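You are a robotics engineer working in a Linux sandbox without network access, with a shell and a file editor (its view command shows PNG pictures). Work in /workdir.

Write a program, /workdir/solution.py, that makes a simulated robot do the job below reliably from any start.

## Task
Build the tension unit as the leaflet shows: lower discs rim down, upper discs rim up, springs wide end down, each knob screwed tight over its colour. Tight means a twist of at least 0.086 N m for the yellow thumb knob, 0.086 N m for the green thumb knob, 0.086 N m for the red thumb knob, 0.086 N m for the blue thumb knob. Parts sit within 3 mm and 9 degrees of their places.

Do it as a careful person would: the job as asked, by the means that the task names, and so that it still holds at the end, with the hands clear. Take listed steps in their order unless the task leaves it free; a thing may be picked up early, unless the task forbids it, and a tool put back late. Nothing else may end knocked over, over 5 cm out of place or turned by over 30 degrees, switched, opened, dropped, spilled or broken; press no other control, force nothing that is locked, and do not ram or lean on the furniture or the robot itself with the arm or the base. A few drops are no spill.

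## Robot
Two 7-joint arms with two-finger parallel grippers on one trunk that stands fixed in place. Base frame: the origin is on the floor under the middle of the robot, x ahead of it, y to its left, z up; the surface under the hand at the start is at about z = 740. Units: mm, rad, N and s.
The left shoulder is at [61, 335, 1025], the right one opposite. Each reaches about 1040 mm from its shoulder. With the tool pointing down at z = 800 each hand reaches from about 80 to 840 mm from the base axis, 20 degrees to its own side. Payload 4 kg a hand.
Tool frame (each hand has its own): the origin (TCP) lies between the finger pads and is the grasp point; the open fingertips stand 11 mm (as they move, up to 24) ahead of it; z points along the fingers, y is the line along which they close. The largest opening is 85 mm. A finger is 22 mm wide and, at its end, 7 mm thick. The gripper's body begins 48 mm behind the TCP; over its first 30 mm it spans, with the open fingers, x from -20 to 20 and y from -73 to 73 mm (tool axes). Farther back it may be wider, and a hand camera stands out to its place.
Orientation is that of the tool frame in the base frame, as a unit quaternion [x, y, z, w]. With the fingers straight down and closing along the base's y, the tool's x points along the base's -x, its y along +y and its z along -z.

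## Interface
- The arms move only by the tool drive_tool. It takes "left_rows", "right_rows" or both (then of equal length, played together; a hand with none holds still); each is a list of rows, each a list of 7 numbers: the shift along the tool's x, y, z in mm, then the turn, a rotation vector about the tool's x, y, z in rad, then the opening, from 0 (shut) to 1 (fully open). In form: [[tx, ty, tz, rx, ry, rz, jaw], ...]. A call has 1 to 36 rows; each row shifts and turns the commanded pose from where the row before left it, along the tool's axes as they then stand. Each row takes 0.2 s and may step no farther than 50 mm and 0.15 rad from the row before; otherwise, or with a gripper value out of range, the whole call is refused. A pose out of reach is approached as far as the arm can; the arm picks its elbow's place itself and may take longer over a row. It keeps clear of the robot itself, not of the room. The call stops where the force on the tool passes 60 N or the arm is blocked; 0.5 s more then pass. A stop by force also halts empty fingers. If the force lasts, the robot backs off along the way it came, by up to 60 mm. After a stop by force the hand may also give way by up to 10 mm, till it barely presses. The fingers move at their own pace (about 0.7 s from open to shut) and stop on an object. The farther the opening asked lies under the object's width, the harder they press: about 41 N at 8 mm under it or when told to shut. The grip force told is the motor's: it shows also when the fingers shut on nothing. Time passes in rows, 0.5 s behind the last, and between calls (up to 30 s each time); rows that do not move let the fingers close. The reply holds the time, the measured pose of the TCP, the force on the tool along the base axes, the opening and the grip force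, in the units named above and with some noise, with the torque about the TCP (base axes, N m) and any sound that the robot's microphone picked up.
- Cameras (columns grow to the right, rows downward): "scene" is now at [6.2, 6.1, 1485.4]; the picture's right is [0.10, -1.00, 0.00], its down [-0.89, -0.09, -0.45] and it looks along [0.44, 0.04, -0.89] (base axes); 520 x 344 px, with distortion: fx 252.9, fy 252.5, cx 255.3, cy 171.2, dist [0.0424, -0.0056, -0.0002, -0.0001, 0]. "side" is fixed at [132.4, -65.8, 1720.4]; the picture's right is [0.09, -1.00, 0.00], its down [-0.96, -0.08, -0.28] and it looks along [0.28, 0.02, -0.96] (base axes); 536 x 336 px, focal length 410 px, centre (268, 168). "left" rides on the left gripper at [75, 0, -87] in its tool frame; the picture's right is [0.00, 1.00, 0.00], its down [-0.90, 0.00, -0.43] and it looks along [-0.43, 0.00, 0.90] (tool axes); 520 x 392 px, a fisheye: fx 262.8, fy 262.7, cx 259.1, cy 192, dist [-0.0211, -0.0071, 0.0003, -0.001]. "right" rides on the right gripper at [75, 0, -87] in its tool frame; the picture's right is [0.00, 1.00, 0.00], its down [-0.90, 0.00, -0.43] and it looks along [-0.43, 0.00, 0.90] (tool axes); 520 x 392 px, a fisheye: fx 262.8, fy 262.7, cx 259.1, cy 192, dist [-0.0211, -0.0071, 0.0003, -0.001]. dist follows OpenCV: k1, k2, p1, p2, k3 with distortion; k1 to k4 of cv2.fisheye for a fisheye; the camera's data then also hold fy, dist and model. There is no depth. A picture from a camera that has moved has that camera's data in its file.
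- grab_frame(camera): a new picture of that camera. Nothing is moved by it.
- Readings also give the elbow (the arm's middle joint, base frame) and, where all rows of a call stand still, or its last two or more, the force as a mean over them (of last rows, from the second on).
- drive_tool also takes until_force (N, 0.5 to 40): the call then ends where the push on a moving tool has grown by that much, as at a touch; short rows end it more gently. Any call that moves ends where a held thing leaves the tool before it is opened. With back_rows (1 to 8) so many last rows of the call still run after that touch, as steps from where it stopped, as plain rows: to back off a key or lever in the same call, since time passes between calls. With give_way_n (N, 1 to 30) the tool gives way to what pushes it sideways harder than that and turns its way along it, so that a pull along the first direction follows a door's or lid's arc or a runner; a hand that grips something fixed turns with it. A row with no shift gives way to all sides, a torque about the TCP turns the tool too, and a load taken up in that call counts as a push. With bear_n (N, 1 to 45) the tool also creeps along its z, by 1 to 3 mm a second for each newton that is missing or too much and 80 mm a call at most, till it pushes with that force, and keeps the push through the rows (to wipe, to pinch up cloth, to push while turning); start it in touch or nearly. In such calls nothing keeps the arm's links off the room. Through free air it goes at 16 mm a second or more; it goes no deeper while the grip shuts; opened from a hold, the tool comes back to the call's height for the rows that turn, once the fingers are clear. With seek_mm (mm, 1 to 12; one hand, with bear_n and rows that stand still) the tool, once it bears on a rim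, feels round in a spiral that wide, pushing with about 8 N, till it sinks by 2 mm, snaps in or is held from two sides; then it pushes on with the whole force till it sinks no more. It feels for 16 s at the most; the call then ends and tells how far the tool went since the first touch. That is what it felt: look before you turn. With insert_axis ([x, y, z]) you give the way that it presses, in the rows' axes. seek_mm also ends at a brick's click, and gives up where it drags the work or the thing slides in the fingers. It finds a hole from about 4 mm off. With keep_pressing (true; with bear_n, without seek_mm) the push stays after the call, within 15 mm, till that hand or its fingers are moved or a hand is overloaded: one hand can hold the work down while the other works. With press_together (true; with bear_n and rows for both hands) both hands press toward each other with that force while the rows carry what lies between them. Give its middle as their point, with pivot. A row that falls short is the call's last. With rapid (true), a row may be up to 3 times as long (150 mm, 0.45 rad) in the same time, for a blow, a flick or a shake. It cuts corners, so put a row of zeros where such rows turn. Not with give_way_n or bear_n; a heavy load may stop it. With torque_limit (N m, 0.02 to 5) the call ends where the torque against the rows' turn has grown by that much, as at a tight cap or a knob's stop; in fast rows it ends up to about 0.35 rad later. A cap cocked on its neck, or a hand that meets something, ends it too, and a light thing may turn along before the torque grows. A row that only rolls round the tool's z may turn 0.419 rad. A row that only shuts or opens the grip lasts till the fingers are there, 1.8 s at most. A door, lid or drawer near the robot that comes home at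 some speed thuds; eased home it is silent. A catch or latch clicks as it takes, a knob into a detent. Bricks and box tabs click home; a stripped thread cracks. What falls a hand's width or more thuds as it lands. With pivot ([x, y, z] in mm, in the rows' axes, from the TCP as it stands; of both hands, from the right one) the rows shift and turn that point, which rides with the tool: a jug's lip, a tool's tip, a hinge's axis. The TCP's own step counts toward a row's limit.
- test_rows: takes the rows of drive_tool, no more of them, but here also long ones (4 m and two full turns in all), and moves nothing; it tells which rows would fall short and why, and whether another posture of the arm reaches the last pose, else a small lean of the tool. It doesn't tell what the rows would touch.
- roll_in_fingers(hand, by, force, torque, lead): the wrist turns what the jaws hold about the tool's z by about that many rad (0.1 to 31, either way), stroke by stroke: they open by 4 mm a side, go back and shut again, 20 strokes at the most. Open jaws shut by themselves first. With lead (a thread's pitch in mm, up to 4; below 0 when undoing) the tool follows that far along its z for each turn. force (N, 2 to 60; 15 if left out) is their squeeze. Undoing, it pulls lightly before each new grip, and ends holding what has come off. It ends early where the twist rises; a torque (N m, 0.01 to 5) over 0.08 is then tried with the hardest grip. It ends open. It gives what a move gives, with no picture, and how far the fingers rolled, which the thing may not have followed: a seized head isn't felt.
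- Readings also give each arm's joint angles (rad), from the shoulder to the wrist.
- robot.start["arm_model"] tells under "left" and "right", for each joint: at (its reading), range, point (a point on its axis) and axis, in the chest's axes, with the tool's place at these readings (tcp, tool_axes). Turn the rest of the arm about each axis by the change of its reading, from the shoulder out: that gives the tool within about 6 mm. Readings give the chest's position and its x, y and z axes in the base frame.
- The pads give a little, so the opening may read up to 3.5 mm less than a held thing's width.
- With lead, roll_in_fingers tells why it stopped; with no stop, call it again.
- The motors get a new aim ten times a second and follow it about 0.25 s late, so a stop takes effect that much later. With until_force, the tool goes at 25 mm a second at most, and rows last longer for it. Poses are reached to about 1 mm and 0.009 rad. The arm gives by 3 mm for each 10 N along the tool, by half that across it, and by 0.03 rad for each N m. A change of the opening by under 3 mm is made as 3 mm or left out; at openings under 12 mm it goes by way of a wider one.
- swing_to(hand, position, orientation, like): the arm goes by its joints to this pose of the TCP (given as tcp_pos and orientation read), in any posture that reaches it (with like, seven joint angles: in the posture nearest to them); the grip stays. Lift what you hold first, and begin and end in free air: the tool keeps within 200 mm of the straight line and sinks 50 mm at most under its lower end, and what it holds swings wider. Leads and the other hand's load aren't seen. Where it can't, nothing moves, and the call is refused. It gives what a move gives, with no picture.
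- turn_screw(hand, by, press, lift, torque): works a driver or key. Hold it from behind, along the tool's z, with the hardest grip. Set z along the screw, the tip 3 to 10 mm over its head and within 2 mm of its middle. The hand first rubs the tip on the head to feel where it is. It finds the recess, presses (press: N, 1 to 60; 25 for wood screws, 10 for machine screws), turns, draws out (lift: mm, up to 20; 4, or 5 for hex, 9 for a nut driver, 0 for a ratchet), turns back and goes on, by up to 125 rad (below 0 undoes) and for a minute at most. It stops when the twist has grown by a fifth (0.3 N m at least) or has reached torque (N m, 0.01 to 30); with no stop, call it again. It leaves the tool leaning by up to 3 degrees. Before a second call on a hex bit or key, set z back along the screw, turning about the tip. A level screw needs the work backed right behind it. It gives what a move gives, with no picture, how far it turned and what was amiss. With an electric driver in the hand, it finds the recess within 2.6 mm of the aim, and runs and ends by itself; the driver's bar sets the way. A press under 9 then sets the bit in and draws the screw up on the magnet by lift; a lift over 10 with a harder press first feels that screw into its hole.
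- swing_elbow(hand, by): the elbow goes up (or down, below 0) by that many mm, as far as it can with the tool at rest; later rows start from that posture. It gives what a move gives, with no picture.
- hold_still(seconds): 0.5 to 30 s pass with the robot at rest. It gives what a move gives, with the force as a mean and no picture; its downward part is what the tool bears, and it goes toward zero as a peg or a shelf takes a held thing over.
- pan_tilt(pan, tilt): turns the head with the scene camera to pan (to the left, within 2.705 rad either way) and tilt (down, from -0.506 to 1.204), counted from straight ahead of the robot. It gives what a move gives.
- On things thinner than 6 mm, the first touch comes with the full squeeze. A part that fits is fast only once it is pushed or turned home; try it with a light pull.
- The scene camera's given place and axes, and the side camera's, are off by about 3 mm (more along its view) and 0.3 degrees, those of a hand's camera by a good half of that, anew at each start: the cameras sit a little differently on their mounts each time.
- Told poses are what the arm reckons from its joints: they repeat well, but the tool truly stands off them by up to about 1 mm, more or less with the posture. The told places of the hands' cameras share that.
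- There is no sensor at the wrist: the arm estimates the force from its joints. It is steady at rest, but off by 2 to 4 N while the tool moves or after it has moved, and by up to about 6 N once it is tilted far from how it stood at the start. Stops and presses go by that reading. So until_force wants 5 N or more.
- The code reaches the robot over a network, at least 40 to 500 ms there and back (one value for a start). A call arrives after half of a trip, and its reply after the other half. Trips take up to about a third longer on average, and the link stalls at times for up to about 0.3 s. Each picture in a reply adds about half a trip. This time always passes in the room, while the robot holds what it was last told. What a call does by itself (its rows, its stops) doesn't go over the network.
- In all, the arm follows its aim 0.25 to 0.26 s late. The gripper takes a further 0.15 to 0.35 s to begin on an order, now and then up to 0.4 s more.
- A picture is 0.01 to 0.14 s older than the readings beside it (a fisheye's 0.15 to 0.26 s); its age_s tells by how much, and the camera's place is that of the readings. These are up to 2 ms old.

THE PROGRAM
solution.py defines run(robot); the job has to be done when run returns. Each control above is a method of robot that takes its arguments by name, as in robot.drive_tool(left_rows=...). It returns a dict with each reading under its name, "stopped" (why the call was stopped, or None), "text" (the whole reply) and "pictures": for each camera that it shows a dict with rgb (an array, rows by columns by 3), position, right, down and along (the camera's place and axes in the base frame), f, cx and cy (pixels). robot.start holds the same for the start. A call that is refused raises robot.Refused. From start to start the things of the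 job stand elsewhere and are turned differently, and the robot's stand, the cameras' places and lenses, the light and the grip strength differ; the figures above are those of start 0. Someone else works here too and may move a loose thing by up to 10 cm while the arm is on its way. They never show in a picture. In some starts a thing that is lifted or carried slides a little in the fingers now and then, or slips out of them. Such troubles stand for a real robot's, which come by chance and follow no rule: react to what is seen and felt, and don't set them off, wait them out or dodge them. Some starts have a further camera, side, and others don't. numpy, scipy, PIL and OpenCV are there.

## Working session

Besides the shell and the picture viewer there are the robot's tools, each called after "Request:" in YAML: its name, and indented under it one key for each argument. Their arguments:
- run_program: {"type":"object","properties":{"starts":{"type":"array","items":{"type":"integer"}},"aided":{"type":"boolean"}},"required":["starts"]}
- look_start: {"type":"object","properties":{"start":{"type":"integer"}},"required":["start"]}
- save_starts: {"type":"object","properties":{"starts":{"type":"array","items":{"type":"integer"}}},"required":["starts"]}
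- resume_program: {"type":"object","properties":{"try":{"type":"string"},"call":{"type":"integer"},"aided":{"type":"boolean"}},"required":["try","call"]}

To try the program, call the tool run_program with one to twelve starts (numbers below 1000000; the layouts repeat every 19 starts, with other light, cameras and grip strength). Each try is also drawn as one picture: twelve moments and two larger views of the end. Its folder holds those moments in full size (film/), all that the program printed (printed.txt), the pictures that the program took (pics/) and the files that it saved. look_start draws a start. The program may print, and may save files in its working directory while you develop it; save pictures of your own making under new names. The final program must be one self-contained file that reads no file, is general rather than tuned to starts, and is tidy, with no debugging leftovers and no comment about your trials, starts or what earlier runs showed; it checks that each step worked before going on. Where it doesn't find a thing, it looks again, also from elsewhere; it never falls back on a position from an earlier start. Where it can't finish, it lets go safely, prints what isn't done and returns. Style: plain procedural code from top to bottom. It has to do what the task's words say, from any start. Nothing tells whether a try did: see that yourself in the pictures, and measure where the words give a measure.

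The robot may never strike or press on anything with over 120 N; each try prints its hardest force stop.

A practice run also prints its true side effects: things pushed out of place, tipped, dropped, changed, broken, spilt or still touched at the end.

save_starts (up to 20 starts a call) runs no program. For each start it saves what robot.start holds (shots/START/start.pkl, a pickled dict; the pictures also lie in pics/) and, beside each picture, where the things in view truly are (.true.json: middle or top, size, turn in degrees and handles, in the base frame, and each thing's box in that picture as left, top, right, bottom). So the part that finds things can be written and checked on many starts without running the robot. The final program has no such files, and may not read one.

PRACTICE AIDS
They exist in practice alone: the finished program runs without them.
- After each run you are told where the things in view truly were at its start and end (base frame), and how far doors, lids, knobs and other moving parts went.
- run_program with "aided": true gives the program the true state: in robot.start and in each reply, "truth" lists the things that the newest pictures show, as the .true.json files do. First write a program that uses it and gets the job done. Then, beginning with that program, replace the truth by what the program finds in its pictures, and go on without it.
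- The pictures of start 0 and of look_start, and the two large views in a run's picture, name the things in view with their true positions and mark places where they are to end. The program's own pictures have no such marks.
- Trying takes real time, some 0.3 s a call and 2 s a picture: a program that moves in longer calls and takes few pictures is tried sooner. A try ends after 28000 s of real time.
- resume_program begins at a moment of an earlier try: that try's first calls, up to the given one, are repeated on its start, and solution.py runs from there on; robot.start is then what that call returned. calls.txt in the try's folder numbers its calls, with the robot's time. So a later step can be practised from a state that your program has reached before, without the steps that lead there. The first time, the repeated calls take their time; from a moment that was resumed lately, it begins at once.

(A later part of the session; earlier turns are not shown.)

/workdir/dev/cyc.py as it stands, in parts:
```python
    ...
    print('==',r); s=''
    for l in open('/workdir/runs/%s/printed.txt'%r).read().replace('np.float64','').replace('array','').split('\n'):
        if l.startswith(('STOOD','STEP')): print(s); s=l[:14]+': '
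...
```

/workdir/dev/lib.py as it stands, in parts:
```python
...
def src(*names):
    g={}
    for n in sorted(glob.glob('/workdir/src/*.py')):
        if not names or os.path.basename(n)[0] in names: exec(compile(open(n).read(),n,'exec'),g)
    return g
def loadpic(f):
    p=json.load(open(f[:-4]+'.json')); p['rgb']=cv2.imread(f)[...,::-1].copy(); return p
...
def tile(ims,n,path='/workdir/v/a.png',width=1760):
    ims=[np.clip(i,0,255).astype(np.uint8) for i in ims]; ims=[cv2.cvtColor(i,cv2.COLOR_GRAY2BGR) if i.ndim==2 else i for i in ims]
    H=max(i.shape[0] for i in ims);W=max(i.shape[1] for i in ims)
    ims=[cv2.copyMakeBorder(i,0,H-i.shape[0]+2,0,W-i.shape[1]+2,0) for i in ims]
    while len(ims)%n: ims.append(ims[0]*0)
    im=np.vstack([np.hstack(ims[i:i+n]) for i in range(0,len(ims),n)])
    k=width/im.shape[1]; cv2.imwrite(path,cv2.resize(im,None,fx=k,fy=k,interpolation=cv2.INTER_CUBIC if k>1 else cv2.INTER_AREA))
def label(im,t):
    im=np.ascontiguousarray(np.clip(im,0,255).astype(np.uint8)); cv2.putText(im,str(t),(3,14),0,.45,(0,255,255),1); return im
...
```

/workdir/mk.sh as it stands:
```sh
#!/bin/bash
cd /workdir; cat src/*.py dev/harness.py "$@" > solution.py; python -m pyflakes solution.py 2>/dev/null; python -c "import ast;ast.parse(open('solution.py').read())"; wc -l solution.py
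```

View /workdir/v/a.png

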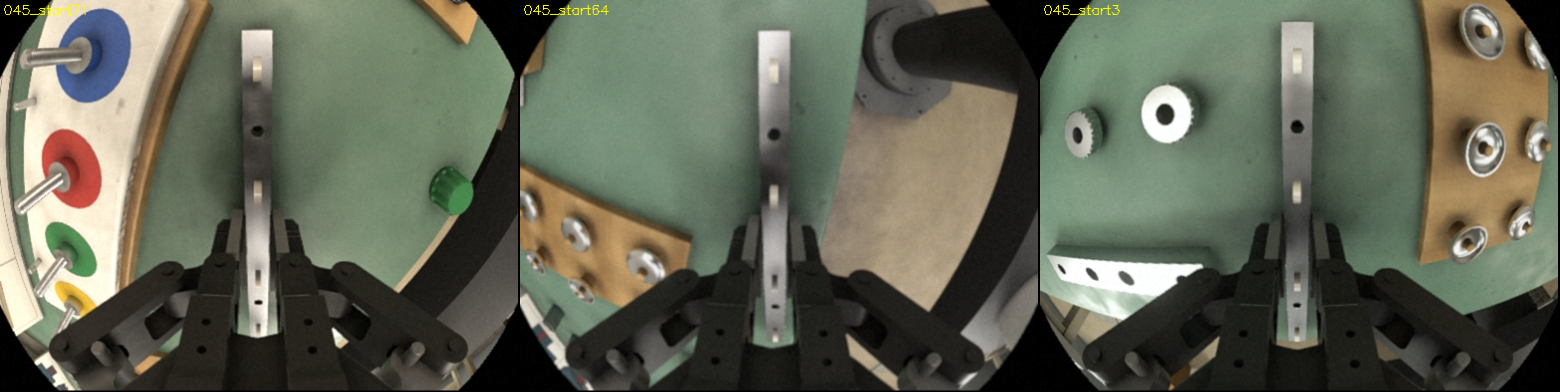

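```bash
cd /workdir; awk '/^STEP eyelet/{p=1} /^STEP lower/{if(p)exit} p' runs/042_start71/printed.txt | sed 's/ q \[[^]]*\]//; s/np.float64//g' | cut -c1-220; awk '/^STEP eyelet/{p=1} p' runs/045_start71/printed.txt | sed 's/ q \[[^]]*\]//; s/np.float64//g' | cut -c1-220 | head -10; ls runs/042_start71/film runs/045_start71/film
```

```text
STEP eyelet bar
   hands [(14.5, 'left'), (21.8, 'right')]
   #30 t=64.4 drive l n=21  [344.4, 177.5, 854.2] yaw 1.988 z(-0.001 0.003) op 26.0 g 0.1 F [1.6, -0.5, -0.2] Tz 0.01 
   #31 pic left t=None
   near (array([0., 4., 0.]), 0.79)
   #32 t=66.3 drive l n=3  [370.3, 118.2, 854.0] yaw 1.987 z(-0.002 0.004) op 26.0 g 0.1 F [2.0, -0.3, -1.2] Tz -0.06 
   #33 pic left t=None
   near (array([2., 0., 0.]), 0.88)
   holes [(0.71, array([392.97,  70.18, 749.95])), (0.64, array([393.1 ,  70.51, 749.95]))]
   holes [(0.68, array([350.92, 165.85, 749.95])), (0.65, array([351.05, 166.18, 749.95]))]
   bar [393.01  70.37 750.68 351.11 165.68 750.67] 104.11467315153998
   plan namespace(cost=(6.869003558182359), pose=array([372.06, 118.03, 766.67,   1.99,   0.  ,   0.  ]), pitch=(0.0), offset=array([ 0.,  0., 21.]), up=array([ 0.,  0., -1.]), direct=True, jaw=26.0)
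   #34 t=68.6 drive l n=4  [372.0, 118.0, 796.4] yaw 1.987 z(-0.001 -0.004) op 26.0 g 0.1 F [1.2, 0.7, -0.7] Tz 0.06 
   #35 t=70.4 drive l n=6 {'until_force': 12} [372.4, 117.6, 766.7] yaw 1.987 z(-0.003 -0.005) op 26.0 g 0.2 F [0.4, -0.1, 0.0] Tz 0.05 
   #36 t=71.8 drive l n=1  [372.5, 117.7, 766.9] yaw 1.988 z(-0.001 -0.004) op 12.0 g 24.9 F [0.6, -0.1, 0.3] Tz 0.05 
   #37 t=75.4 drive l n=15  [498.1, 138.2, 816.8] yaw 1.571 z(0.001 0.001) op 12.0 g 24.8 F [-1.9, 0.8, -1.9] Tz 0.04 
   #38 t=76.9 drive l n=5 {'until_force': 8} [497.2, 138.4, 807.4] yaw 1.574 z(0.001 0.004) op 12.0 g 24.1 F [0.7, 0.4, -2.9] Tz -0.07 ['stopped in row 4 (left hand): the force on the tool changed by as much as was asked
   #39 t=78.1 drive l n=3 {'until_force': 8} [498.3, 138.6, 797.4] yaw 1.574 z(-0.001 -0.001) op 12.0 g 24.8 F [0.4, 1.7, 3.0] Tz 0.05 
   #40 t=79.7 drive l n=1  [498.3, 138.4, 797.4] yaw 1.574 z(0.000 -0.000) op 19.9 g 0.1 F [1.4, 1.4, -1.2] Tz 0.0 
STEP eyelet bar
   hands [(14.5, 'left'), (21.8, 'right')]
   #30 t=63.2 drive l n=21  [343.8, 178.6, 854.1] yaw 1.989 z(0.004 0.002) op 26.0 g 0.1 F [1.0, -1.4, -0.3] Tz -0.03 
   #31 pic left t=None
   near (array([0., 4., 0.]), 0.79)
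   #32 t=65.0 drive l n=3  [370.4, 119.0, 853.8] yaw 1.989 z(0.002 0.003) op 26.0 g 0.0 F [0.4, 1.5, -1.2] Tz 0.03 
   #33 pic left t=None
   near (array([2., 0., 0.]), 0.88)
   holes [(0.71, array([392.61,  70.62, 749.94])), (0.64, array([392.64,  71.18, 749.94]))]
   holes [(0.69, array([350.67, 166.06, 749.94])), (0.66, array([351.02, 166.49, 749.94]))]
runs/042_start71/film:
00_0s.png
01_31s.png
02_75s.png
03_109s.png
04_161s.png
05_209s.png
06_301s.png
07_376s.png
08_621s.png
09_838s.png
10_1159s.png
11_1277s.png

runs/045_start71/film:
00_0s.png
01_8s.png
02_16s.png
03_21s.png
04_32s.png
05_38s.png
06_45s.png
07_63s.png
08_69s.png
09_75s.png
10_83s.png
11_83s.png
```

```bash
cd /workdir/dev; python - <<'E'
from lib import *
ims=[]
for f in ('042_start71/film/02_75s.png','045_start71/film/09_75s.png','042_start71/film/03_109s.png','045_start71/film/11_83s.png'):
    im=cv2.imread('/workdir/runs/'+f); ims.append(label(cv2.resize(im[110:260,170:430],None,fx=3,fy=3,interpolation=cv2.INTER_CUBIC),f))
tile(ims,2,width=1560)
E
```

```text
(no output)
```

View /workdir/v/a.png

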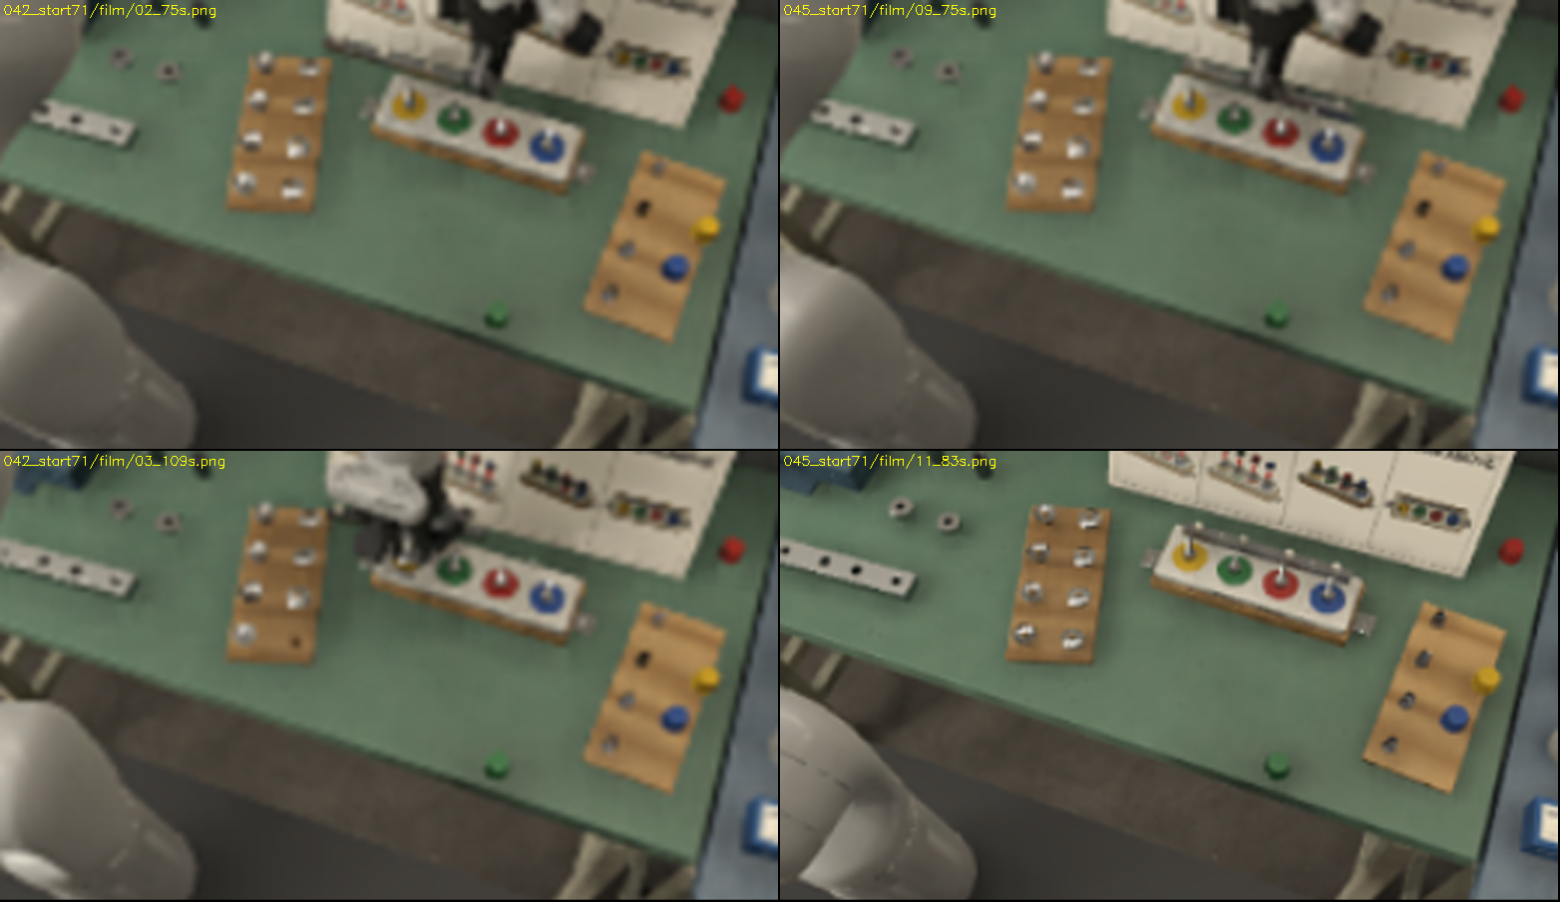

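```bash
cd /workdir; cat > solution.py <<'E'
def run(robot):
    r = robot.grab_frame(camera='left')
    print([x for x in r.get('truth') if 'bar' in x['name']])
E
```

```text
(no output)
```

Request:
resume_program:
  try: "042_start71"
  call: 36
  aided: true

```text
start 71: the program ran to its end; ended at 72 s after 1 calls; force stops 0; side effects: tu guide is still touched; picture: runs/046_start71/film.png
truly, at the start (base frame, mm): eyelet bar middle [370.0, 120.0, 750.0], turned -66.0 degrees; tension disc middle [334.0, 300.0, 758.0], turned 107.0 degrees; tension disc middle [320.0, 348.0, 761.0], turned 107.0 degrees; tension spring middle [334.0, -45.0, 757.0], turned -94.0 degrees; tension disc middle [384.0, 315.0, 758.0], turned 107.0 degrees; tension disc middle [370.0, 363.0, 761.0], turned 107.0 degrees; tension spring middle [385.0, -49.0, 757.0], turned -94.0 degrees; tension disc middle [434.0, 330.0, 758.0], turned 107.0 degrees; tension disc middle [419.0, 378.0, 761.0], turned 107.0 degrees; tension spring middle [437.0, -52.0, 757.0], turned -94.0 degrees; tension disc middle [484.0, 345.0, 758.0], turned 107.0 degrees; tension disc middle [469.0, 393.0, 761.0], turned 107.0 degrees; tension spring middle [489.0, -56.0, 757.0], turned -94.0 degrees; yellow thumb knob middle [435.0, -118.0, 757.0], turned 52.0 degrees; green thumb knob middle [276.0, 54.0, 749.0], turned -143.0 degrees; red thumb knob middle [609.0, -112.0, 749.0], turned 108.0 degrees
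truly, at the end (base frame, mm): eyelet bar middle [333.0, 204.0, 750.0], turned -66.0 degrees; tension disc middle [334.0, 300.0, 758.0], turned 107.0 degrees; tension disc middle [320.0, 348.0, 761.0], turned 107.0 degrees; tension spring middle [334.0, -45.0, 757.0], turned -94.0 degrees; tension disc middle [384.0, 315.0, 758.0], turned 107.0 degrees; tension disc middle [370.0, 363.0, 761.0], turned 107.0 degrees; tension spring middle [385.0, -49.0, 757.0], turned -94.0 degrees; tension disc middle [434.0, 330.0, 758.0], turned 107.0 degrees; tension disc middle [419.0, 378.0, 761.0], turned 107.0 degrees; tension disc middle [484.0, 345.0, 758.0], turned 107.0 degrees; tension disc middle [469.0, 393.0, 761.0], turned 107.0 degrees; yellow thumb knob middle [435.0, -118.0, 757.0], turned 52.0 degrees; green thumb knob middle [276.0, 54.0, 749.0], turned -143.0 degrees; red thumb knob middle [609.0, -112.0, 749.0], turned 108.0 degrees; blue thumb knob middle [382.0, -99.0, 757.0], turned -94.0 degrees; spring peg board middle [410.0, -76.0, 747.0], turned -94.0 degrees
[{'name': 'eyelet bar', 'centre': [333.0, 204.0, 750.0], 'size': [190.0, 12.0, 20.0], 'yaw': -66.0, 'tilt': 0, 'foot_top_z': [740.0, 761.0]}]
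```

```bash
cd /workdir/dev; sed -n 1,80p lib.py; ls ../runs/046_start71/pics | tail -4
```

```text
import sys,json,glob,pickle,time,os
import numpy as np, cv2
np.set_printoptions(suppress=True,precision=2,linewidth=200)
def src(*names):
    g={}
    for n in sorted(glob.glob('/workdir/src/*.py')):
        if not names or os.path.basename(n)[0] in names: exec(compile(open(n).read(),n,'exec'),g)
    return g
def loadpic(f):
    p=json.load(open(f[:-4]+'.json')); p['rgb']=cv2.imread(f)[...,::-1].copy(); return p
def pics(run):
    "number -> (camera, picture)"
    return {int(os.path.basename(f).split('_')[0]):(os.path.basename(f).split('_')[1][:-4],f) for f in sorted(glob.glob(f'/workdir/runs/{run}/pics/*.png')) if not os.path.basename(f).startswith('000')}
def tile(ims,n,path='/workdir/v/a.png',width=1760):
    ims=[np.clip(i,0,255).astype(np.uint8) for i in ims]; ims=[cv2.cvtColor(i,cv2.COLOR_GRAY2BGR) if i.ndim==2 else i for i in ims]
    H=max(i.shape[0] for i in ims);W=max(i.shape[1] for i in ims)
    ims=[cv2.copyMakeBorder(i,0,H-i.shape[0]+2,0,W-i.shape[1]+2,0) for i in ims]
    while len(ims)%n: ims.append(ims[0]*0)
    im=np.vstack([np.hstack(ims[i:i+n]) for i in range(0,len(ims),n)])
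    k=width/im.shape[1]; cv2.imwrite(path,cv2.resize(im,None,fx=k,fy=k,interpolation=cv2.INTER_CUBIC if k>1 else cv2.INTER_AREA))
def label(im,t):
    im=np.ascontiguousarray(np.clip(im,0,255).astype(np.uint8)); cv2.putText(im,str(t),(3,14),0,.45,(0,255,255),1); return im
def load014(s,g):
    "list of (entry, view) with calibrated views"
    P=pics(f'014_start{s}'); L=json.load(open(f'/workdir/runs/014_start{s}/log.json')); out=[]; bases={}
    for h in ('left','right'):
        ps=[loadpic(P[n][1]) for n in P if P[n][0]==h]
        c=[l for l in L if l['tag']=='cal' and l['hand']==h][0]
        b,m=g['fit_base'](ps[:8],np.array(c['base'])); bases[h]=b
        es=[dict(tag='cal',hand=h,jaw=85,thing=None)]*5+[l for l in L if l['tag']!='cal' and l['hand']==h]
        assert len(es)==len(ps)
        out+=[(e,g['make_view'](p,m)) for e,p in zip(es,ps)]
    return out,bases
import re
def loadrun(run,g):
    "entries: dict(step, call, hand, op, file, tag) in order, and per-hand (base, mount, cast)"
    P=pics(run); order=sorted(P); E=[]; step='survey'; op={'left':85,'right':85}; tag=None; cal={}
    for l in open(f'/workdir/runs/{run}/printed.txt'):
        if l.startswith('STEP'): step=l[5:].strip()
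        if l.startswith('   hook'): tag=l.split()[1]
        m=re.match(r'\s+#(\d+) t=\S+ \S+ ([lr]) .* op (\S+)',l)
        if m: op[{'l':'left','r':'right'}[m[2]]]=float(m[3]); tag=None
        m=re.match(r'\s+#(\d+) pic (\S+)',l)
        if m:
            n=order[len(E)]; assert P[n][0]==m[2],(n,l)
            E.append(dict(step=step,call=int(m[1]),hand=m[2],op=op.get(m[2]),file=P[n][1],tag=tag))
    f=f'/workdir/dev/cal_{run}.pkl'
    if os.path.exists(f): return E,pickle.load(open(f,'rb'))
    for h in ('left','right'):
        ps=[loadpic(e['file']) for e in E if e['step']=='survey' and e['hand']==h]
        ms=sorted((g['spot_base'](g['make_view'](p)) for p in ps[:4]),key=lambda m:-m[0])
        b,m=g['fit_base'](ps,np.median([b for _,b in ms[:3]],0))
        cal[h]=(b,m,g['colour_cast']([g['make_view'](p,m) for p in ps],b))
    pickle.dump(cal,open(f,'wb'))
    return E,cal
def getview(e,cal,g):
    b,m,c=cal[e['hand']]
    return g['classify'](g['make_view'](loadpic(e['file']),m),c,e['op'])
def crop(v,g,p,r=22,n=200,img=None):
    px=g['project'](v,p); size=r*v.focal[0]/np.linalg.norm(p-v.origin); st=np.linspace(-size,size,n)
    return g['sample'](v.rgb if img is None else img,np.stack(np.meshgrid(st,st),-1)+px)
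def calrun(run,g):
    "calibration of a run without a log, from its first pictures"
    P=pics(run); order=sorted(P); cal={}
    f=f'/workdir/dev/cal_{run}.pkl'
    if os.path.exists(f): return P,pickle.load(open(f,'rb'))
    for h,n in (('right',6),('left',7)):
        ps=[loadpic(P[k][1]) for k in order if P[k][0]==h][:n]
        ms=sorted((g['spot_base'](g['make_view'](p)) for p in ps[:4]),key=lambda m:-m[0])
        b,m=g['fit_base'](ps,np.median([b for _,b in ms[:3]],0))
        cal[h]=(b,m,g['colour_cast']([g['make_view'](p,m) for p in ps],b))
    pickle.dump(cal,open(f,'wb'))
    return P,cal
047_left.json
047_left.png
```

```bash
cd /workdir/dev; python - <<'E'
from lib import *
from types import SimpleNamespace as S
g=src(); b,m,c=pickle.load(open('cal_042_start71.pkl','rb'))['left']
p=loadpic('/workdir/runs/046_start71/pics/047_left.png')
g['take_picture']=lambda job,hand:p
job=S(arms={'left':S(mount=m,cast=c,pose=np.array([372.,118,766.7,1.99,0,0]))},reading={'left_opening':12.})
print(g['held_midway'](job,'left',S(place=np.array([372.06,118.03,745.67]))))
E
cd ..; ./mk.sh
```

```text
   midway [0.08 0.99] [0.9 1. ]
False
1534 solution.py
```

Request:
run_program:
  starts: [74,75,76,77,78,79,80,81,82,83,84,87]

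```text
start 74: the program ran to its end; ended at 1202 s after 283 calls; force stops 0; side effects: none; picture: runs/047_start74/film.png
truly, at the start (base frame, mm): eyelet bar middle [410.0, 174.0, 750.0], turned 86.0 degrees; tension disc middle [353.0, 379.0, 758.0], turned 71.0 degrees; tension disc middle [369.0, 426.0, 761.0], turned 71.0 degrees; tension spring middle [392.0, -46.0, 757.0], turned -91.0 degrees; tension disc middle [402.0, 362.0, 758.0], turned 71.0 degrees; tension disc middle [418.0, 410.0, 761.0], turned 71.0 degrees; tension spring middle [444.0, -47.0, 757.0], turned -91.0 degrees; tension disc middle [452.0, 346.0, 758.0], turned 71.0 degrees; tension disc middle [468.0, 393.0, 761.0], turned 71.0 degrees; tension spring middle [496.0, -48.0, 757.0], turned -91.0 degrees; tension disc middle [501.0, 329.0, 758.0], turned 71.0 degrees; tension disc middle [517.0, 377.0, 761.0], turned 71.0 degrees; tension spring middle [548.0, -49.0, 757.0], turned -91.0 degrees; yellow thumb knob middle [495.0, -98.0, 757.0], turned -91.0 degrees; green thumb knob middle [362.0, 120.0, 749.0], turned -29.0 degrees; red thumb knob middle [642.0, -126.0, 749.0], turned 166.0 degrees
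truly, at the end (base frame, mm): eyelet bar middle [546.0, 140.0, 778.0], turned 90.0 degrees; tension disc middle [517.0, 62.0, 775.0], turned 47.0 degrees; tension disc middle [518.0, 62.0, 780.0], turned -92.0 degrees; tension spring middle [516.0, 218.0, 788.0], turned -179.0 degrees; tension disc middle [517.0, 114.0, 775.0], turned 65.0 degrees; tension disc middle [518.0, 114.0, 780.0], turned -5.0 degrees; tension spring middle [517.0, 166.0, 788.0], turned -65.0 degrees; tension disc middle [517.0, 166.0, 775.0], turned 65.0 degrees; tension disc middle [517.0, 166.0, 780.0], turned 4.0 degrees; tension spring middle [517.0, 113.0, 788.0], turned 168.0 degrees; tension disc middle [517.0, 218.0, 775.0], turned 68.0 degrees; tension disc middle [517.0, 218.0, 780.0], turned 3.0 degrees; tension spring middle [516.0, 62.0, 788.0], turned -114.0 degrees; yellow thumb knob middle [517.0, 218.0, 806.0], turned -170.0 degrees; green thumb knob middle [517.0, 166.0, 806.0], turned -111.0 degrees; red thumb knob middle [517.0, 114.0, 806.0], turned 154.0 degrees
ed: the twist at the wrist rose to the torque asked for']
   turns 5.274872278894688 2
ALL DONE
   #283 t=1202.4 drive r n=20  [291.6, -590.3, 1011.1] yaw -1.442 z(-0.004 -0.002) op 33.1 g 0.1 F [-1.1, 1.0, 0.4] Tz -0.12 q [-1.63  1.12 -2.08  1.8   0.98  1.91  1.31] 
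cpu 45.5
....................................................................................................
....................................................................................................
....................................................................................................
....................................................................................................
....................................................................................................
....................................................................................................
....................................................................................................
....................................................................................................
....................................................................................................
....................................................................................................
....................................................................................................
....................................................................................................
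....................................................................................................
....................................................................................................
....................................................................................................
....................................................................................................
....................................................................................................
....................................................................................................
....................................................................................................
....................................................................................................
....................................................................................................
....................................................................................................

start 75: the program ran to its end; ended at 1340 s after 311 calls; force stops 0; side effects: none; picture: runs/047_start75/film.png
truly, at the start (base frame, mm): eyelet bar middle [387.0, 80.0, 750.0], turned 100.0 degrees; tension disc middle [368.0, 279.0, 758.0], turned 98.0 degrees; tension disc middle [361.0, 329.0, 761.0], turned 98.0 degrees; tension spring middle [399.0, -90.0, 757.0], turned -90.0 degrees; tension disc middle [420.0, 287.0, 758.0], turned 98.0 degrees; tension disc middle [413.0, 336.0, 761.0], turned 98.0 degrees; tension spring middle [451.0, -90.0, 757.0], turned -90.0 degrees; tension disc middle [471.0, 294.0, 758.0], turned 98.0 degrees; tension disc middle [464.0, 343.0, 761.0], turned 98.0 degrees; tension spring middle [503.0, -90.0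, 757.0], turned -90.0 degrees; tension disc middle [523.0, 301.0, 758.0], turned 98.0 degrees; tension disc middle [516.0, 350.0, 761.0], turned 98.0 degrees; tension spring middle [555.0, -90.0, 757.0], turned -90.0 degrees; yellow thumb knob middle [503.0, -140.0, 757.0], turned -90.0 degrees; green thumb knob middle [343.0, -169.0, 749.0], turned -146.0 degrees; red thumb knob middle [646.0, -112.0, 749.0], turned -88.0 degrees
truly, at the end (base frame, mm): eyelet bar middle [546.0, 90.0, 778.0], turned 90.0 degrees; tension disc middle [517.0, 169.0, 775.0], turned -4.0 degrees; tension disc middle [517.0, 168.0, 780.0], turned 101.0 degrees; tension spring middle [517.0, 116.0, 788.0], turned 156.0 degrees; tension disc middle [517.0, 116.0, 775.0], turned 94.0 degrees; tension disc middle [517.0, 116.0, 780.0], turned -4.0 degrees; tension spring middle [517.0, 64.0, 788.0], turned 165.0 degrees; tension disc middle [517.0, 64.0, 775.0], turned -8.0 degrees; tension disc middle [517.0, 65.0, 780.0], turned -12.0 degrees; tension spring middle [517.0, 12.0, 788.0], turned 152.0 degrees; tension disc middle [517.0, 12.0, 775.0], turned 91.0 degrees; tension disc middle [517.0, 12.0, 780.0], turned 75.0 degrees; tension spring middle [518.0, 168.0, 788.0], turned -102.0 degrees; yellow thumb knob middle [517.0, 168.0, 806.0], turned 41.0 degrees; green thumb knob middle [517.0, 116.0, 806.0], turned -104.0 degrees; red thumb knob middle [517.0, 64.0, 806.0], turned 24.0 degrees
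ed: the twist at the wrist rose to the torque asked for']
   turns 5.2276032607963945 2
ALL DONE
   #311 t=1339.5 drive r n=19  [289.0, -589.6, 1010.1] yaw -1.448 z(-0.003 -0.000) op 33.6 g 0.0 F [0.4, 0.8, -0.2] Tz 0.06 q [-1.77  0.9  -1.86  1.81  0.85  1.64  1.53] 
cpu 50.4
....................................................................................................
....................................................................................................
....................................................................................................
....................................................................................................
....................................................................................................
....................................................................................................
....................................................................................................
....................................................................................................
....................................................................................................
....................................................................................................
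....................................................................................................
....................................................................................................
....................................................................................................
....................................................................................................
....................................................................................................
....................................................................................................
....................................................................................................
....................................................................................................
....................................................................................................
....................................................................................................
....................................................................................................
....................................................................................................

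start 76: the program ran to its end; ended at 1177 s after 290 calls; force stops 0; side effects: none; picture: runs/047_start76/film.png
truly, at the start (base frame, mm): eyelet bar middle [335.0, 173.0, 750.0], turned -81.0 degrees; tension disc middle [406.0, 208.0, 758.0], turned 78.0 degrees; tension disc middle [416.0, 257.0, 761.0], turned 78.0 degrees; tension spring middle [392.0, -196.0, 757.0], turned -87.0 degrees; tension disc middle [457.0, 198.0, 758.0], turned 78.0 degrees; tension disc middle [467.0, 246.0, 761.0], turned 78.0 degrees; tension spring middle [444.0, -194.0, 757.0], turned -87.0 degrees; tension disc middle [508.0, 187.0, 758.0], turned 78.0 degrees; tension disc middle [518.0, 236.0, 761.0], turned 78.0 degrees; tension spring middle [496.0, -191.0, 757.0], turned -87.0 degrees; tension disc middle [559.0, 177.0, 758.0], turned 78.0 degrees; tension disc middle [569.0, 226.0, 761.0], turned 78.0 degrees; tension spring middle [548.0, -189.0, 757.0], turned -87.0 degrees; yellow thumb knob middle [498.0, -241.0, 757.0], turned -87.0 degrees; green thumb knob middle [440.0, -83.0, 749.0], turned -175.0 degrees; red thumb knob middle [595.0, -21.0, 749.0], turned -179.0 degrees
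truly, at the end (base frame, mm): eyelet bar middle [546.0, -9.0, 778.0], turned -90.0 degrees; tension disc middle [517.0, -87.0, 775.0], turned -3.0 degrees; tension disc middle [517.0, -87.0, 780.0], turned 82.0 degrees; tension disc middle [517.0, -36.0, 775.0], turned 88.0 degrees; tension disc middle [517.0, -36.0, 780.0], turned -2.0 degrees; tension spring middle [517.0, -35.0, 788.0], turned -31.0 degrees; tension disc middle [517.0, 16.0, 775.0], turned 10.0 degrees; tension disc middle [517.0, 16.0, 780.0], turned 77.0 degrees; tension spring middle [517.0, 67.0, 788.0], turned -73.0 degrees; tension disc middle [517.0, 68.0, 775.0], turned 80.0 degrees; tension disc middle [517.0, 68.0, 780.0], turned 70.0 degrees; tension spring middle [517.0, 15.0, 788.0], turned -73.0 degrees; yellow thumb knob middle [517.0, 68.0, 806.0], turned 13.0 degrees; green thumb knob middle [517.0, 16.0, 806.0], turned 161.0 degrees; red thumb knob middle [517.0, -36.0, 806.0], turned 175.0 degrees; blue thumb knob middle [517.0, -88.0, 806.0], turned 6.0 degrees
opped: the twist at the wrist rose to the torque asked for']
   turns 5.296994815984461 2
ALL DONE
   #290 t=1176.6 drive r n=17  [288.0, -588.7, 1010.9] yaw -1.446 z(-0.002 0.004) op 32.9 g 0.0 F [1.1, 0.4, 2.0] Tz 0.07 q [-1.78  0.9  -1.87  1.81  0.84  1.65  1.53] 
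cpu 50.4
....................................................................................................
....................................................................................................
....................................................................................................
....................................................................................................
....................................................................................................
....................................................................................................
....................................................................................................
....................................................................................................
....................................................................................................
....................................................................................................
....................................................................................................
....................................................................................................
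....................................................................................................
....................................................................................................
....................................................................................................
....................................................................................................
....................................................................................................
....................................................................................................
....................................................................................................
....................................................................................................
....................................................................................................
....................................................................................................

start 77: the program ran to its end; ended at 1209 s after 292 calls; force stops 0; side effects: none; picture: runs/047_start77/film.png
truly, at the start (base frame, mm): eyelet bar middle [405.0, 143.0, 750.0], turned 116.0 degrees; tension disc middle [396.0, 307.0, 758.0], turned 87.0 degrees; tension disc middle [399.0, 357.0, 761.0], turned 87.0 degrees; tension spring middle [406.0, -114.0, 757.0], turned -91.0 degrees; tension disc middle [448.0, 304.0, 758.0], turned 87.0 degrees; tension disc middle [451.0, 354.0, 761.0], turned 87.0 degrees; tension spring middle [458.0, -115.0, 757.0], turned -91.0 degrees; tension disc middle [500.0, 301.0, 758.0], turned 87.0 degrees; tension disc middle [503.0, 351.0, 761.0], turned 87.0 degrees; tension spring middle [509.0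, -116.0, 757.0], turned -91.0 degrees; tension disc middle [552.0, 298.0, 758.0], turned 87.0 degrees; tension disc middle [555.0, 347.0, 761.0], turned 87.0 degrees; tension spring middle [561.0, -118.0, 757.0], turned -91.0 degrees; yellow thumb knob middle [508.0, -166.0, 757.0], turned -91.0 degrees; green thumb knob middle [352.0, -3.0, 749.0], turned -86.0 degrees; red thumb knob middle [634.0, -160.0, 749.0], turned -130.0 degrees
truly, at the end (base frame, mm): eyelet bar middle [546.0, 90.0, 778.0], turned 90.0 degrees; tension disc middle [518.0, 12.0, 775.0], turned 77.0 degrees; tension disc middle [517.0, 12.0, 780.0], turned 7.0 degrees; tension disc middle [517.0, 64.0, 775.0], turned -9.0 degrees; tension disc middle [517.0, 64.0, 780.0], turned -9.0 degrees; tension spring middle [517.0, 116.0, 788.0], turned -176.0 degrees; tension disc middle [517.0, 116.0, 775.0], turned 80.0 degrees; tension disc middle [516.0, 116.0, 780.0], turned -2.0 degrees; tension spring middle [518.0, 64.0, 788.0], turned 172.0 degrees; tension disc middle [517.0, 168.0, 775.0], turned 78.0 degrees; tension disc middle [517.0, 168.0, 780.0], turned 63.0 degrees; tension spring middle [516.0, 12.0, 788.0], turned -111.0 degrees; yellow thumb knob middle [517.0, 168.0, 806.0], turned 46.0 degrees; green thumb knob middle [517.0, 116.0, 806.0], turned -120.0 degrees; red thumb knob middle [517.0, 64.0, 806.0], turned -131.0 degrees; blue thumb knob middle [517.0, 12.0, 806.0], turned 12.0 degrees
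ed: the twist at the wrist rose to the torque asked for']
   turns 5.222032837788179 2
ALL DONE
   #292 t=1208.6 drive r n=19  [288.7, -589.6, 1009.0] yaw -1.443 z(-0.002 0.001) op 32.7 g 0.0 F [-0.7, 1.2, -2.1] Tz -0.19 q [-1.82  0.78 -1.75  1.81  0.76  1.53  1.65] 
cpu 48.1
....................................................................................................
....................................................................................................
....................................................................................................
....................................................................................................
....................................................................................................
....................................................................................................
....................................................................................................
....................................................................................................
....................................................................................................
....................................................................................................
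....................................................................................................
....................................................................................................
....................................................................................................
....................................................................................................
....................................................................................................
....................................................................................................
....................................................................................................
....................................................................................................
....................................................................................................
....................................................................................................
....................................................................................................
....................................................................................................

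start 78: the program ran to its end; ended at 1209 s after 291 calls; force stops 0; side effects: none; picture: runs/047_start78/film.png
truly, at the start (base frame, mm): eyelet bar middle [334.0, 74.0, 750.0], turned 95.0 degrees; tension disc middle [365.0, 249.0, 758.0], turned 102.0 degrees; tension disc middle [355.0, 298.0, 761.0], turned 102.0 degrees; tension spring middle [336.0, -149.0, 757.0], turned -89.0 degrees; tension disc middle [416.0, 259.0, 758.0], turned 102.0 degrees; tension disc middle [406.0, 308.0, 761.0], turned 102.0 degrees; tension spring middle [388.0, -148.0, 757.0], turned -89.0 degrees; tension disc middle [467.0, 270.0, 758.0], turned 102.0 degrees; tension disc middle [457.0, 319.0, 761.0], turned 102.0 degrees; tension spring middle [440.0, -147.0, 757.0], turned -89.0 degrees; tension disc middle [518.0, 280.0, 758.0], turned 102.0 degrees; tension disc middle [508.0, 329.0, 761.0], turned 102.0 degrees; tension spring middle [492.0, -146.0, 757.0], turned -89.0 degrees; yellow thumb knob middle [449.0, -189.0, 757.0], turned -130.0 degrees; green thumb knob middle [300.0, -67.0, 749.0], turned 98.0 degrees; red thumb knob middle [534.0, -54.0, 749.0], turned -70.0 degrees
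truly, at the end (base frame, mm): eyelet bar middle [496.0, 40.0, 778.0], turned 90.0 degrees; tension disc middle [467.0, 118.0, 775.0], turned 8.0 degrees; tension disc middle [467.0, 118.0, 780.0], turned 78.0 degrees; tension spring middle [467.0, 14.0, 788.0], turned 27.0 degrees; tension disc middle [467.0, 67.0, 775.0], turned 102.0 degrees; tension disc middle [467.0, 67.0, 780.0], turned -6.0 degrees; tension spring middle [467.0, 119.0, 788.0], turned -70.0 degrees; tension disc middle [467.0, 14.0, 775.0], turned -5.0 degrees; tension disc middle [467.0, 15.0, 780.0], turned -2.0 degrees; tension spring middle [466.0, -38.0, 788.0], turned -66.0 degrees; tension disc middle [467.0, -38.0, 775.0], turned 98.0 degrees; tension disc middle [467.0, -38.0, 780.0], turned 3.0 degrees; tension spring middle [467.0, 66.0, 788.0], turned -65.0 degrees; yellow thumb knob middle [467.0, 118.0, 806.0], turned -60.0 degrees; green thumb knob middle [467.0, 66.0, 806.0], turned 78.0 degrees; red thumb knob middle [467.0, 14.0, 806.0], turned -60.0 degrees
pped: the twist at the wrist rose to the torque asked for']
   turns 5.299859604960115 2
ALL DONE
   #291 t=1209.4 drive r n=18  [289.2, -589.7, 1010.5] yaw -1.443 z(-0.002 0.001) op 32.8 g 0.0 F [-1.7, 0.9, 0.4] Tz 0.12 q [-1.7   1.04 -2.    1.81  0.94  1.81  1.39] 
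cpu 51.5
....................................................................................................
....................................................................................................
....................................................................................................
....................................................................................................
....................................................................................................
....................................................................................................
....................................................................................................
....................................................................................................
....................................................................................................
....................................................................................................
....................................................................................................
....................................................................................................
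....................................................................................................
....................................................................................................
....................................................................................................
....................................................................................................
....................................................................................................
....................................................................................................
....................................................................................................
....................................................................................................
....................................................................................................
....................................................................................................

start 79: the program ran to its end; ended at 1341 s after 285 calls; force stops 0; side effects: none; picture: runs/047_start79/film.png
truly, at the start (base frame, mm): eyelet bar middle [463.0, 543.0, 750.0], turned 177.0 degrees; tension disc middle [462.0, 404.0, 758.0], turned 95.0 degrees; tension disc middle [457.0, 454.0, 761.0], turned 95.0 degrees; tension spring middle [453.0, 43.0, 757.0], turned -91.0 degrees; tension disc middle [513.0, 409.0, 758.0], turned 95.0 degrees; tension disc middle [509.0, 458.0, 761.0], turned 95.0 degrees; tension spring middle [505.0, 43.0, 757.0], turned -91.0 degrees; tension disc middle [565.0, 413.0, 758.0], turned 95.0 degrees; tension disc middle [561.0, 463.0, 761.0], turned 95.0 degrees; tension spring middle [557.0, 42.0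, 757.0], turned -91.0 degrees; tension disc middle [617.0, 418.0, 758.0], turned 95.0 degrees; tension disc middle [613.0, 468.0, 761.0], turned 95.0 degrees; tension spring middle [609.0, 42.0, 757.0], turned -91.0 degrees; yellow thumb knob middle [556.0, -8.0, 757.0], turned -91.0 degrees; green thumb knob middle [423.0, 131.0, 749.0], turned -167.0 degrees; red thumb knob middle [683.0, -13.0, 749.0], turned 131.0 degrees
truly, at the end (base frame, mm): eyelet bar middle [596.0, 241.0, 778.0], turned 90.0 degrees; tension disc middle [566.0, 318.0, 775.0], turned 4.0 degrees; tension disc middle [566.0, 318.0, 780.0], turned 4.0 degrees; tension spring middle [567.0, 214.0, 788.0], turned -75.0 degrees; tension disc middle [567.0, 266.0, 775.0], turned 74.0 degrees; tension disc middle [567.0, 266.0, 780.0], turned -1.0 degrees; tension disc middle [567.0, 214.0, 775.0], turned -8.0 degrees; tension disc middle [566.0, 214.0, 780.0], turned -7.0 degrees; tension spring middle [567.0, 162.0, 788.0], turned 171.0 degrees; tension disc middle [567.0, 162.0, 775.0], turned 82.0 degrees; tension disc middle [567.0, 162.0, 780.0], turned -4.0 degrees; tension spring middle [566.0, 266.0, 788.0], turned -68.0 degrees; yellow thumb knob middle [567.0, 318.0, 806.0], turned -167.0 degrees; green thumb knob middle [567.0, 266.0, 806.0], turned 134.0 degrees; red thumb knob middle [567.0, 214.0, 806.0], turned 16.0 degrees; blue thumb knob middle [567.0, 162.0, 806.0], turned 71.0 degrees
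topped: the twist at the wrist rose to the torque asked for']
   turns 5.369251160148181 2
ALL DONE
   #285 t=1340.8 drive l n=16  [288.8, 589.5, 1008.9] yaw 1.449 z(0.001 0.001) op 32.7 g 0.0 F [-1.4, 1.9, -0.3] Tz 0.04 q [-0.03  0.17  0.97  1.86 -0.16  1.18  2.74] 
cpu 44.3
....................................................................................................
....................................................................................................
....................................................................................................
....................................................................................................
....................................................................................................
....................................................................................................
....................................................................................................
....................................................................................................
....................................................................................................
....................................................................................................
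....................................................................................................
....................................................................................................
....................................................................................................
....................................................................................................
....................................................................................................
....................................................................................................
....................................................................................................
....................................................................................................
....................................................................................................
....................................................................................................
....................................................................................................
....................................................................................................

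start 80: the program ran to its end; ended at 1308 s after 289 calls; force stops 0; side effects: none; picture: runs/047_start80/film.png
truly, at the start (base frame, mm): eyelet bar middle [410.0, 131.0, 750.0], turned -70.0 degrees; tension disc middle [397.0, 290.0, 758.0], turned 96.0 degrees; tension disc middle [392.0, 339.0, 761.0], turned 96.0 degrees; tension spring middle [346.0, -92.0, 746.0], turned 99.0 degrees; tension disc middle [449.0, 295.0, 758.0], turned 96.0 degrees; tension disc middle [443.0, 345.0, 761.0], turned 96.0 degrees; tension spring middle [431.0, -102.0, 757.0], turned -95.0 degrees; tension disc middle [500.0, 301.0, 758.0], turned 96.0 degrees; tension disc middle [495.0, 350.0, 761.0], turned 96.0 degrees; tension spring middle [483.0, -106.0, 757.0], turned -95.0 degrees; tension disc middle [552.0, 306.0, 758.0], turned 96.0 degrees; tension disc middle [547.0, 356.0, 761.0], turned 96.0 degrees; tension spring middle [534.0, -110.0, 757.0], turned -95.0 degrees; yellow thumb knob middle [479.0, -156.0, 757.0], turned -95.0 degrees; green thumb knob middle [367.0, -33.0, 749.0], turned -175.0 degrees; red thumb knob middle [599.0, -156.0, 749.0], turned 44.0 degrees
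truly, at the end (base frame, mm): eyelet bar middle [545.0, 90.0, 778.0], turned -90.0 degrees; tension disc middle [517.0, 168.0, 775.0], turned 9.0 degrees; tension disc middle [517.0, 168.0, 780.0], turned 82.0 degrees; tension spring middle [517.0, 168.0, 788.0], turned 100.0 degrees; tension disc middle [517.0, 116.0, 775.0], turned 91.0 degrees; tension disc middle [517.0, 116.0, 780.0], turned -8.0 degrees; tension spring middle [517.0, 116.0, 788.0], turned -76.0 degrees; tension disc middle [517.0, 64.0, 775.0], turned 2.0 degrees; tension disc middle [517.0, 64.0, 780.0], turned -3.0 degrees; tension spring middle [517.0, 64.0, 788.0], turned 169.0 degrees; tension disc middle [517.0, 12.0, 775.0], turned 93.0 degrees; tension disc middle [517.0, 12.0, 780.0], turned 87.0 degrees; tension spring middle [517.0, 12.0, 788.0], turned -101.0 degrees; yellow thumb knob middle [517.0, 168.0, 806.0], turned -4.0 degrees; green thumb knob middle [517.0, 116.0, 806.0], turned 151.0 degrees; red thumb knob middle [517.0, 64.0, 806.0], turned 35.0 degrees
d: the twist at the wrist rose to the torque asked for']
   turns 5.224738471820741 2
ALL DONE
   #289 t=1307.6 drive r n=19  [293.0, -591.2, 1010.4] yaw -1.439 z(-0.001 -0.002) op 32.3 g 0.1 F [-0.5, -0.4, -1.4] Tz 0.11 q [-1.75  0.92 -1.88  1.8   0.87  1.67  1.52] 
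cpu 49.4
....................................................................................................
....................................................................................................
....................................................................................................
....................................................................................................
....................................................................................................
....................................................................................................
....................................................................................................
....................................................................................................
....................................................................................................
....................................................................................................
....................................................................................................
....................................................................................................
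....................................................................................................
....................................................................................................
....................................................................................................
....................................................................................................
....................................................................................................
....................................................................................................
....................................................................................................
....................................................................................................
....................................................................................................
....................................................................................................

start 81: the program ran to its end; ended at 1265 s after 327 calls; force stops 0; side effects: none; picture: runs/047_start81/film.png
truly, at the start (base frame, mm): eyelet bar middle [296.0, 278.0, 750.0], turned -89.0 degrees; tension disc middle [349.0, 270.0, 758.0], turned 90.0 degrees; tension disc middle [349.0, 320.0, 761.0], turned 90.0 degrees; tension spring middle [344.0, -111.0, 757.0], turned -90.0 degrees; tension disc middle [401.0, 270.0, 758.0], turned 90.0 degrees; tension disc middle [401.0, 320.0, 761.0], turned 90.0 degrees; tension spring middle [396.0, -111.0, 757.0], turned -90.0 degrees; tension disc middle [453.0, 270.0, 758.0], turned 90.0 degrees; tension disc middle [453.0, 320.0, 761.0], turned 90.0 degrees; tension spring middle [448.0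, -111.0, 757.0], turned -90.0 degrees; tension disc middle [505.0, 270.0, 758.0], turned 90.0 degrees; tension disc middle [505.0, 320.0, 761.0], turned 90.0 degrees; tension spring middle [500.0, -112.0, 757.0], turned -90.0 degrees; yellow thumb knob middle [447.0, -161.0, 757.0], turned -90.0 degrees; green thumb knob middle [277.0, -119.0, 749.0], turned -109.0 degrees; red thumb knob middle [613.0, -155.0, 749.0], turned 172.0 degrees
truly, at the end (base frame, mm): eyelet bar middle [496.0, 90.0, 778.0], turned -90.0 degrees; tension disc middle [468.0, 168.0, 775.0], turned -1.0 degrees; tension disc middle [467.0, 168.0, 780.0], turned 88.0 degrees; tension disc middle [467.0, 64.0, 775.0], turned -1.0 degrees; tension disc middle [467.0, 116.0, 780.0], turned 0.0 degrees; tension disc middle [467.0, 13.0, 775.0], turned 93.0 degrees; tension disc middle [467.0, 64.0, 780.0], turned 77.0 degrees; tension spring middle [467.0, 64.0, 788.0], turned -78.0 degrees; tension disc middle [467.0, 116.0, 775.0], turned 93.0 degrees; tension disc middle [467.0, 12.0, 780.0], turned 67.0 degrees; tension spring middle [468.0, 13.0, 788.0], turned -89.0 degrees; yellow thumb knob middle [467.0, 168.0, 806.0], turned -173.0 degrees; green thumb knob middle [467.0, 116.0, 806.0], turned 155.0 degrees; red thumb knob middle [467.0, 64.0, 806.0], turned 122.0 degrees; blue thumb knob middle [467.0, 12.0, 806.0], turned -111.0 degrees; small brown carton back bottom flap middle [296.0, -595.0, 750.0], turned to 0.0 degrees (shut 90.0, open 0.0)
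truly, parts that move: small brown carton back bottom flap turns from 90 (shut) to 0 (open) degrees: 0 at the start, 0 to 0 on the way, 0 at the end
ped: the twist at the wrist rose to the torque asked for']
   turns 5.296994815984461 2
ALL DONE
   #327 t=1264.6 drive r n=19  [288.8, -589.7, 1010.4] yaw -1.442 z(-0.000 0.003) op 32.8 g 0.1 F [-0.5, 0.3, 0.3] Tz -0.08 q [-1.66  1.1  -2.06  1.81  0.97  1.87  1.34] 
cpu 55.7
....................................................................................................
....................................................................................................
....................................................................................................
....................................................................................................
....................................................................................................
....................................................................................................
....................................................................................................
....................................................................................................
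....................................................................................................
....................................................................................................
....................................................................................................
....................................................................................................
....................................................................................................
....................................................................................................
....................................................................................................
....................................................................................................
....................................................................................................
....................................................................................................
....................................................................................................
....................................................................................................
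....................................................................................................
....................................................................................................

start 82: the program ran to its end; ended at 1229 s after 283 calls; force stops 0; side effects: none; picture: runs/047_start82/film.png
truly, at the start (base frame, mm): eyelet bar middle [342.0, 168.0, 750.0], turned -107.0 degrees; tension disc middle [314.0, 388.0, 758.0], turned 105.0 degrees; tension disc middle [302.0, 436.0, 761.0], turned 105.0 degrees; tension spring middle [329.0, -5.0, 757.0], turned -89.0 degrees; tension disc middle [364.0, 401.0, 758.0], turned 105.0 degrees; tension disc middle [352.0, 450.0, 761.0], turned 105.0 degrees; tension spring middle [381.0, -4.0, 757.0], turned -89.0 degrees; tension disc middle [415.0, 414.0, 758.0], turned 105.0 degrees; tension disc middle [402.0, 463.0, 761.0], turned 105.0 degrees; tension spring middle [433.0, -3.0, 757.0], turned -89.0 degrees; tension disc middle [465.0, 427.0, 758.0], turned 105.0 degrees; tension disc middle [453.0, 476.0, 761.0], turned 105.0 degrees; tension spring middle [485.0, -2.0, 757.0], turned -89.0 degrees; yellow thumb knob middle [416.0, 119.0, 749.0], turned -108.0 degrees; green thumb knob middle [274.0, 258.0, 749.0], turned -20.0 degrees; red thumb knob middle [676.0, 2.0, 749.0], turned -81.0 degrees
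truly, at the end (base frame, mm): eyelet bar middle [496.0, 190.0, 778.0], turned -90.0 degrees; tension disc middle [466.0, 268.0, 775.0], turned -2.0 degrees; tension disc middle [466.0, 268.0, 780.0], turned -2.0 degrees; tension spring middle [466.0, 112.0, 788.0], turned -65.0 degrees; tension disc middle [467.0, 216.0, 775.0], turned 76.0 degrees; tension disc middle [467.0, 216.0, 780.0], turned -10.0 degrees; tension spring middle [467.0, 216.0, 788.0], turned 179.0 degrees; tension disc middle [467.0, 164.0, 775.0], turned -1.0 degrees; tension disc middle [467.0, 164.0, 780.0], turned -2.0 degrees; tension spring middle [467.0, 165.0, 788.0], turned 157.0 degrees; tension disc middle [467.0, 112.0, 775.0], turned 84.0 degrees; tension disc middle [467.0, 112.0, 780.0], turned -2.0 degrees; yellow thumb knob middle [467.0, 268.0, 806.0], turned 123.0 degrees; green thumb knob middle [467.0, 216.0, 806.0], turned -90.0 degrees; red thumb knob middle [467.0, 164.0, 806.0], turned 86.0 degrees; blue thumb knob middle [467.0, 112.0, 806.0], turned 133.0 degrees
opped: the twist at the wrist rose to the torque asked for']
   turns 5.499917368426628 2
ALL DONE
   #283 t=1228.6 drive l n=16  [289.4, 590.3, 1009.8] yaw 1.439 z(-0.001 0.002) op 32.8 g 0.1 F [-1.0, 0.9, -1.3] Tz 0.09 q [-0.81  0.14  0.04  1.84 -0.    1.17  2.56] 
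cpu 45.4
....................................................................................................
....................................................................................................
....................................................................................................
....................................................................................................
....................................................................................................
....................................................................................................
....................................................................................................
....................................................................................................
....................................................................................................
....................................................................................................
....................................................................................................
....................................................................................................
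....................................................................................................
....................................................................................................
....................................................................................................
....................................................................................................
....................................................................................................
....................................................................................................
....................................................................................................
....................................................................................................
....................................................................................................
....................................................................................................

start 83: the program ran to its end; ended at 1245 s after 306 calls; force stops 0; side effects: none; picture: runs/047_start83/film.png
truly, at the start (base frame, mm): eyelet bar middle [381.0, 238.0, 750.0], turned -83.0 degrees; tension disc middle [450.0, 265.0, 758.0], turned 77.0 degrees; tension disc middle [462.0, 313.0, 761.0], turned 77.0 degrees; tension spring middle [466.0, -130.0, 757.0], turned -94.0 degrees; tension disc middle [501.0, 253.0, 758.0], turned 77.0 degrees; tension disc middle [512.0, 301.0, 761.0], turned 77.0 degrees; tension spring middle [518.0, -134.0, 757.0], turned -94.0 degrees; tension disc middle [551.0, 241.0, 758.0], turned 77.0 degrees; tension disc middle [563.0, 289.0, 761.0], turned 77.0 degrees; tension spring middle [570.0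, -138.0, 757.0], turned -94.0 degrees; tension disc middle [602.0, 229.0, 758.0], turned 77.0 degrees; tension disc middle [614.0, 277.0, 761.0], turned 77.0 degrees; tension spring middle [621.0, -141.0, 757.0], turned -94.0 degrees; yellow thumb knob middle [566.0, -187.0, 757.0], turned -94.0 degrees; green thumb knob middle [458.0, -56.0, 749.0], turned 164.0 degrees; red thumb knob middle [618.0, -223.0, 753.0], turned -94.0 degrees
truly, at the end (base frame, mm): eyelet bar middle [596.0, 41.0, 778.0], turned -90.0 degrees; tension disc middle [567.0, -38.0, 775.0], turned 80.0 degrees; tension disc middle [567.0, -38.0, 780.0], turned 2.0 degrees; tension spring middle [567.0, 119.0, 788.0], turned 180.0 degrees; tension disc middle [567.0, 14.0, 775.0], turned -3.0 degrees; tension disc middle [567.0, 14.0, 780.0], turned -3.0 degrees; tension spring middle [568.0, 66.0, 788.0], turned 171.0 degrees; tension disc middle [567.0, 66.0, 775.0], turned 90.0 degrees; tension spring middle [568.0, 15.0, 788.0], turned 161.0 degrees; tension disc middle [567.0, 119.0, 775.0], turned 54.0 degrees; tension disc middle [567.0, 119.0, 780.0], turned 63.0 degrees; tension spring middle [566.0, -38.0, 788.0], turned -70.0 degrees; yellow thumb knob middle [567.0, 118.0, 806.0], turned -2.0 degrees; green thumb knob middle [567.0, 66.0, 806.0], turned 130.0 degrees; red thumb knob middle [567.0, 14.0, 806.0], turned 39.0 degrees; blue thumb knob middle [567.0, -38.0, 806.0], turned 1.0 degrees
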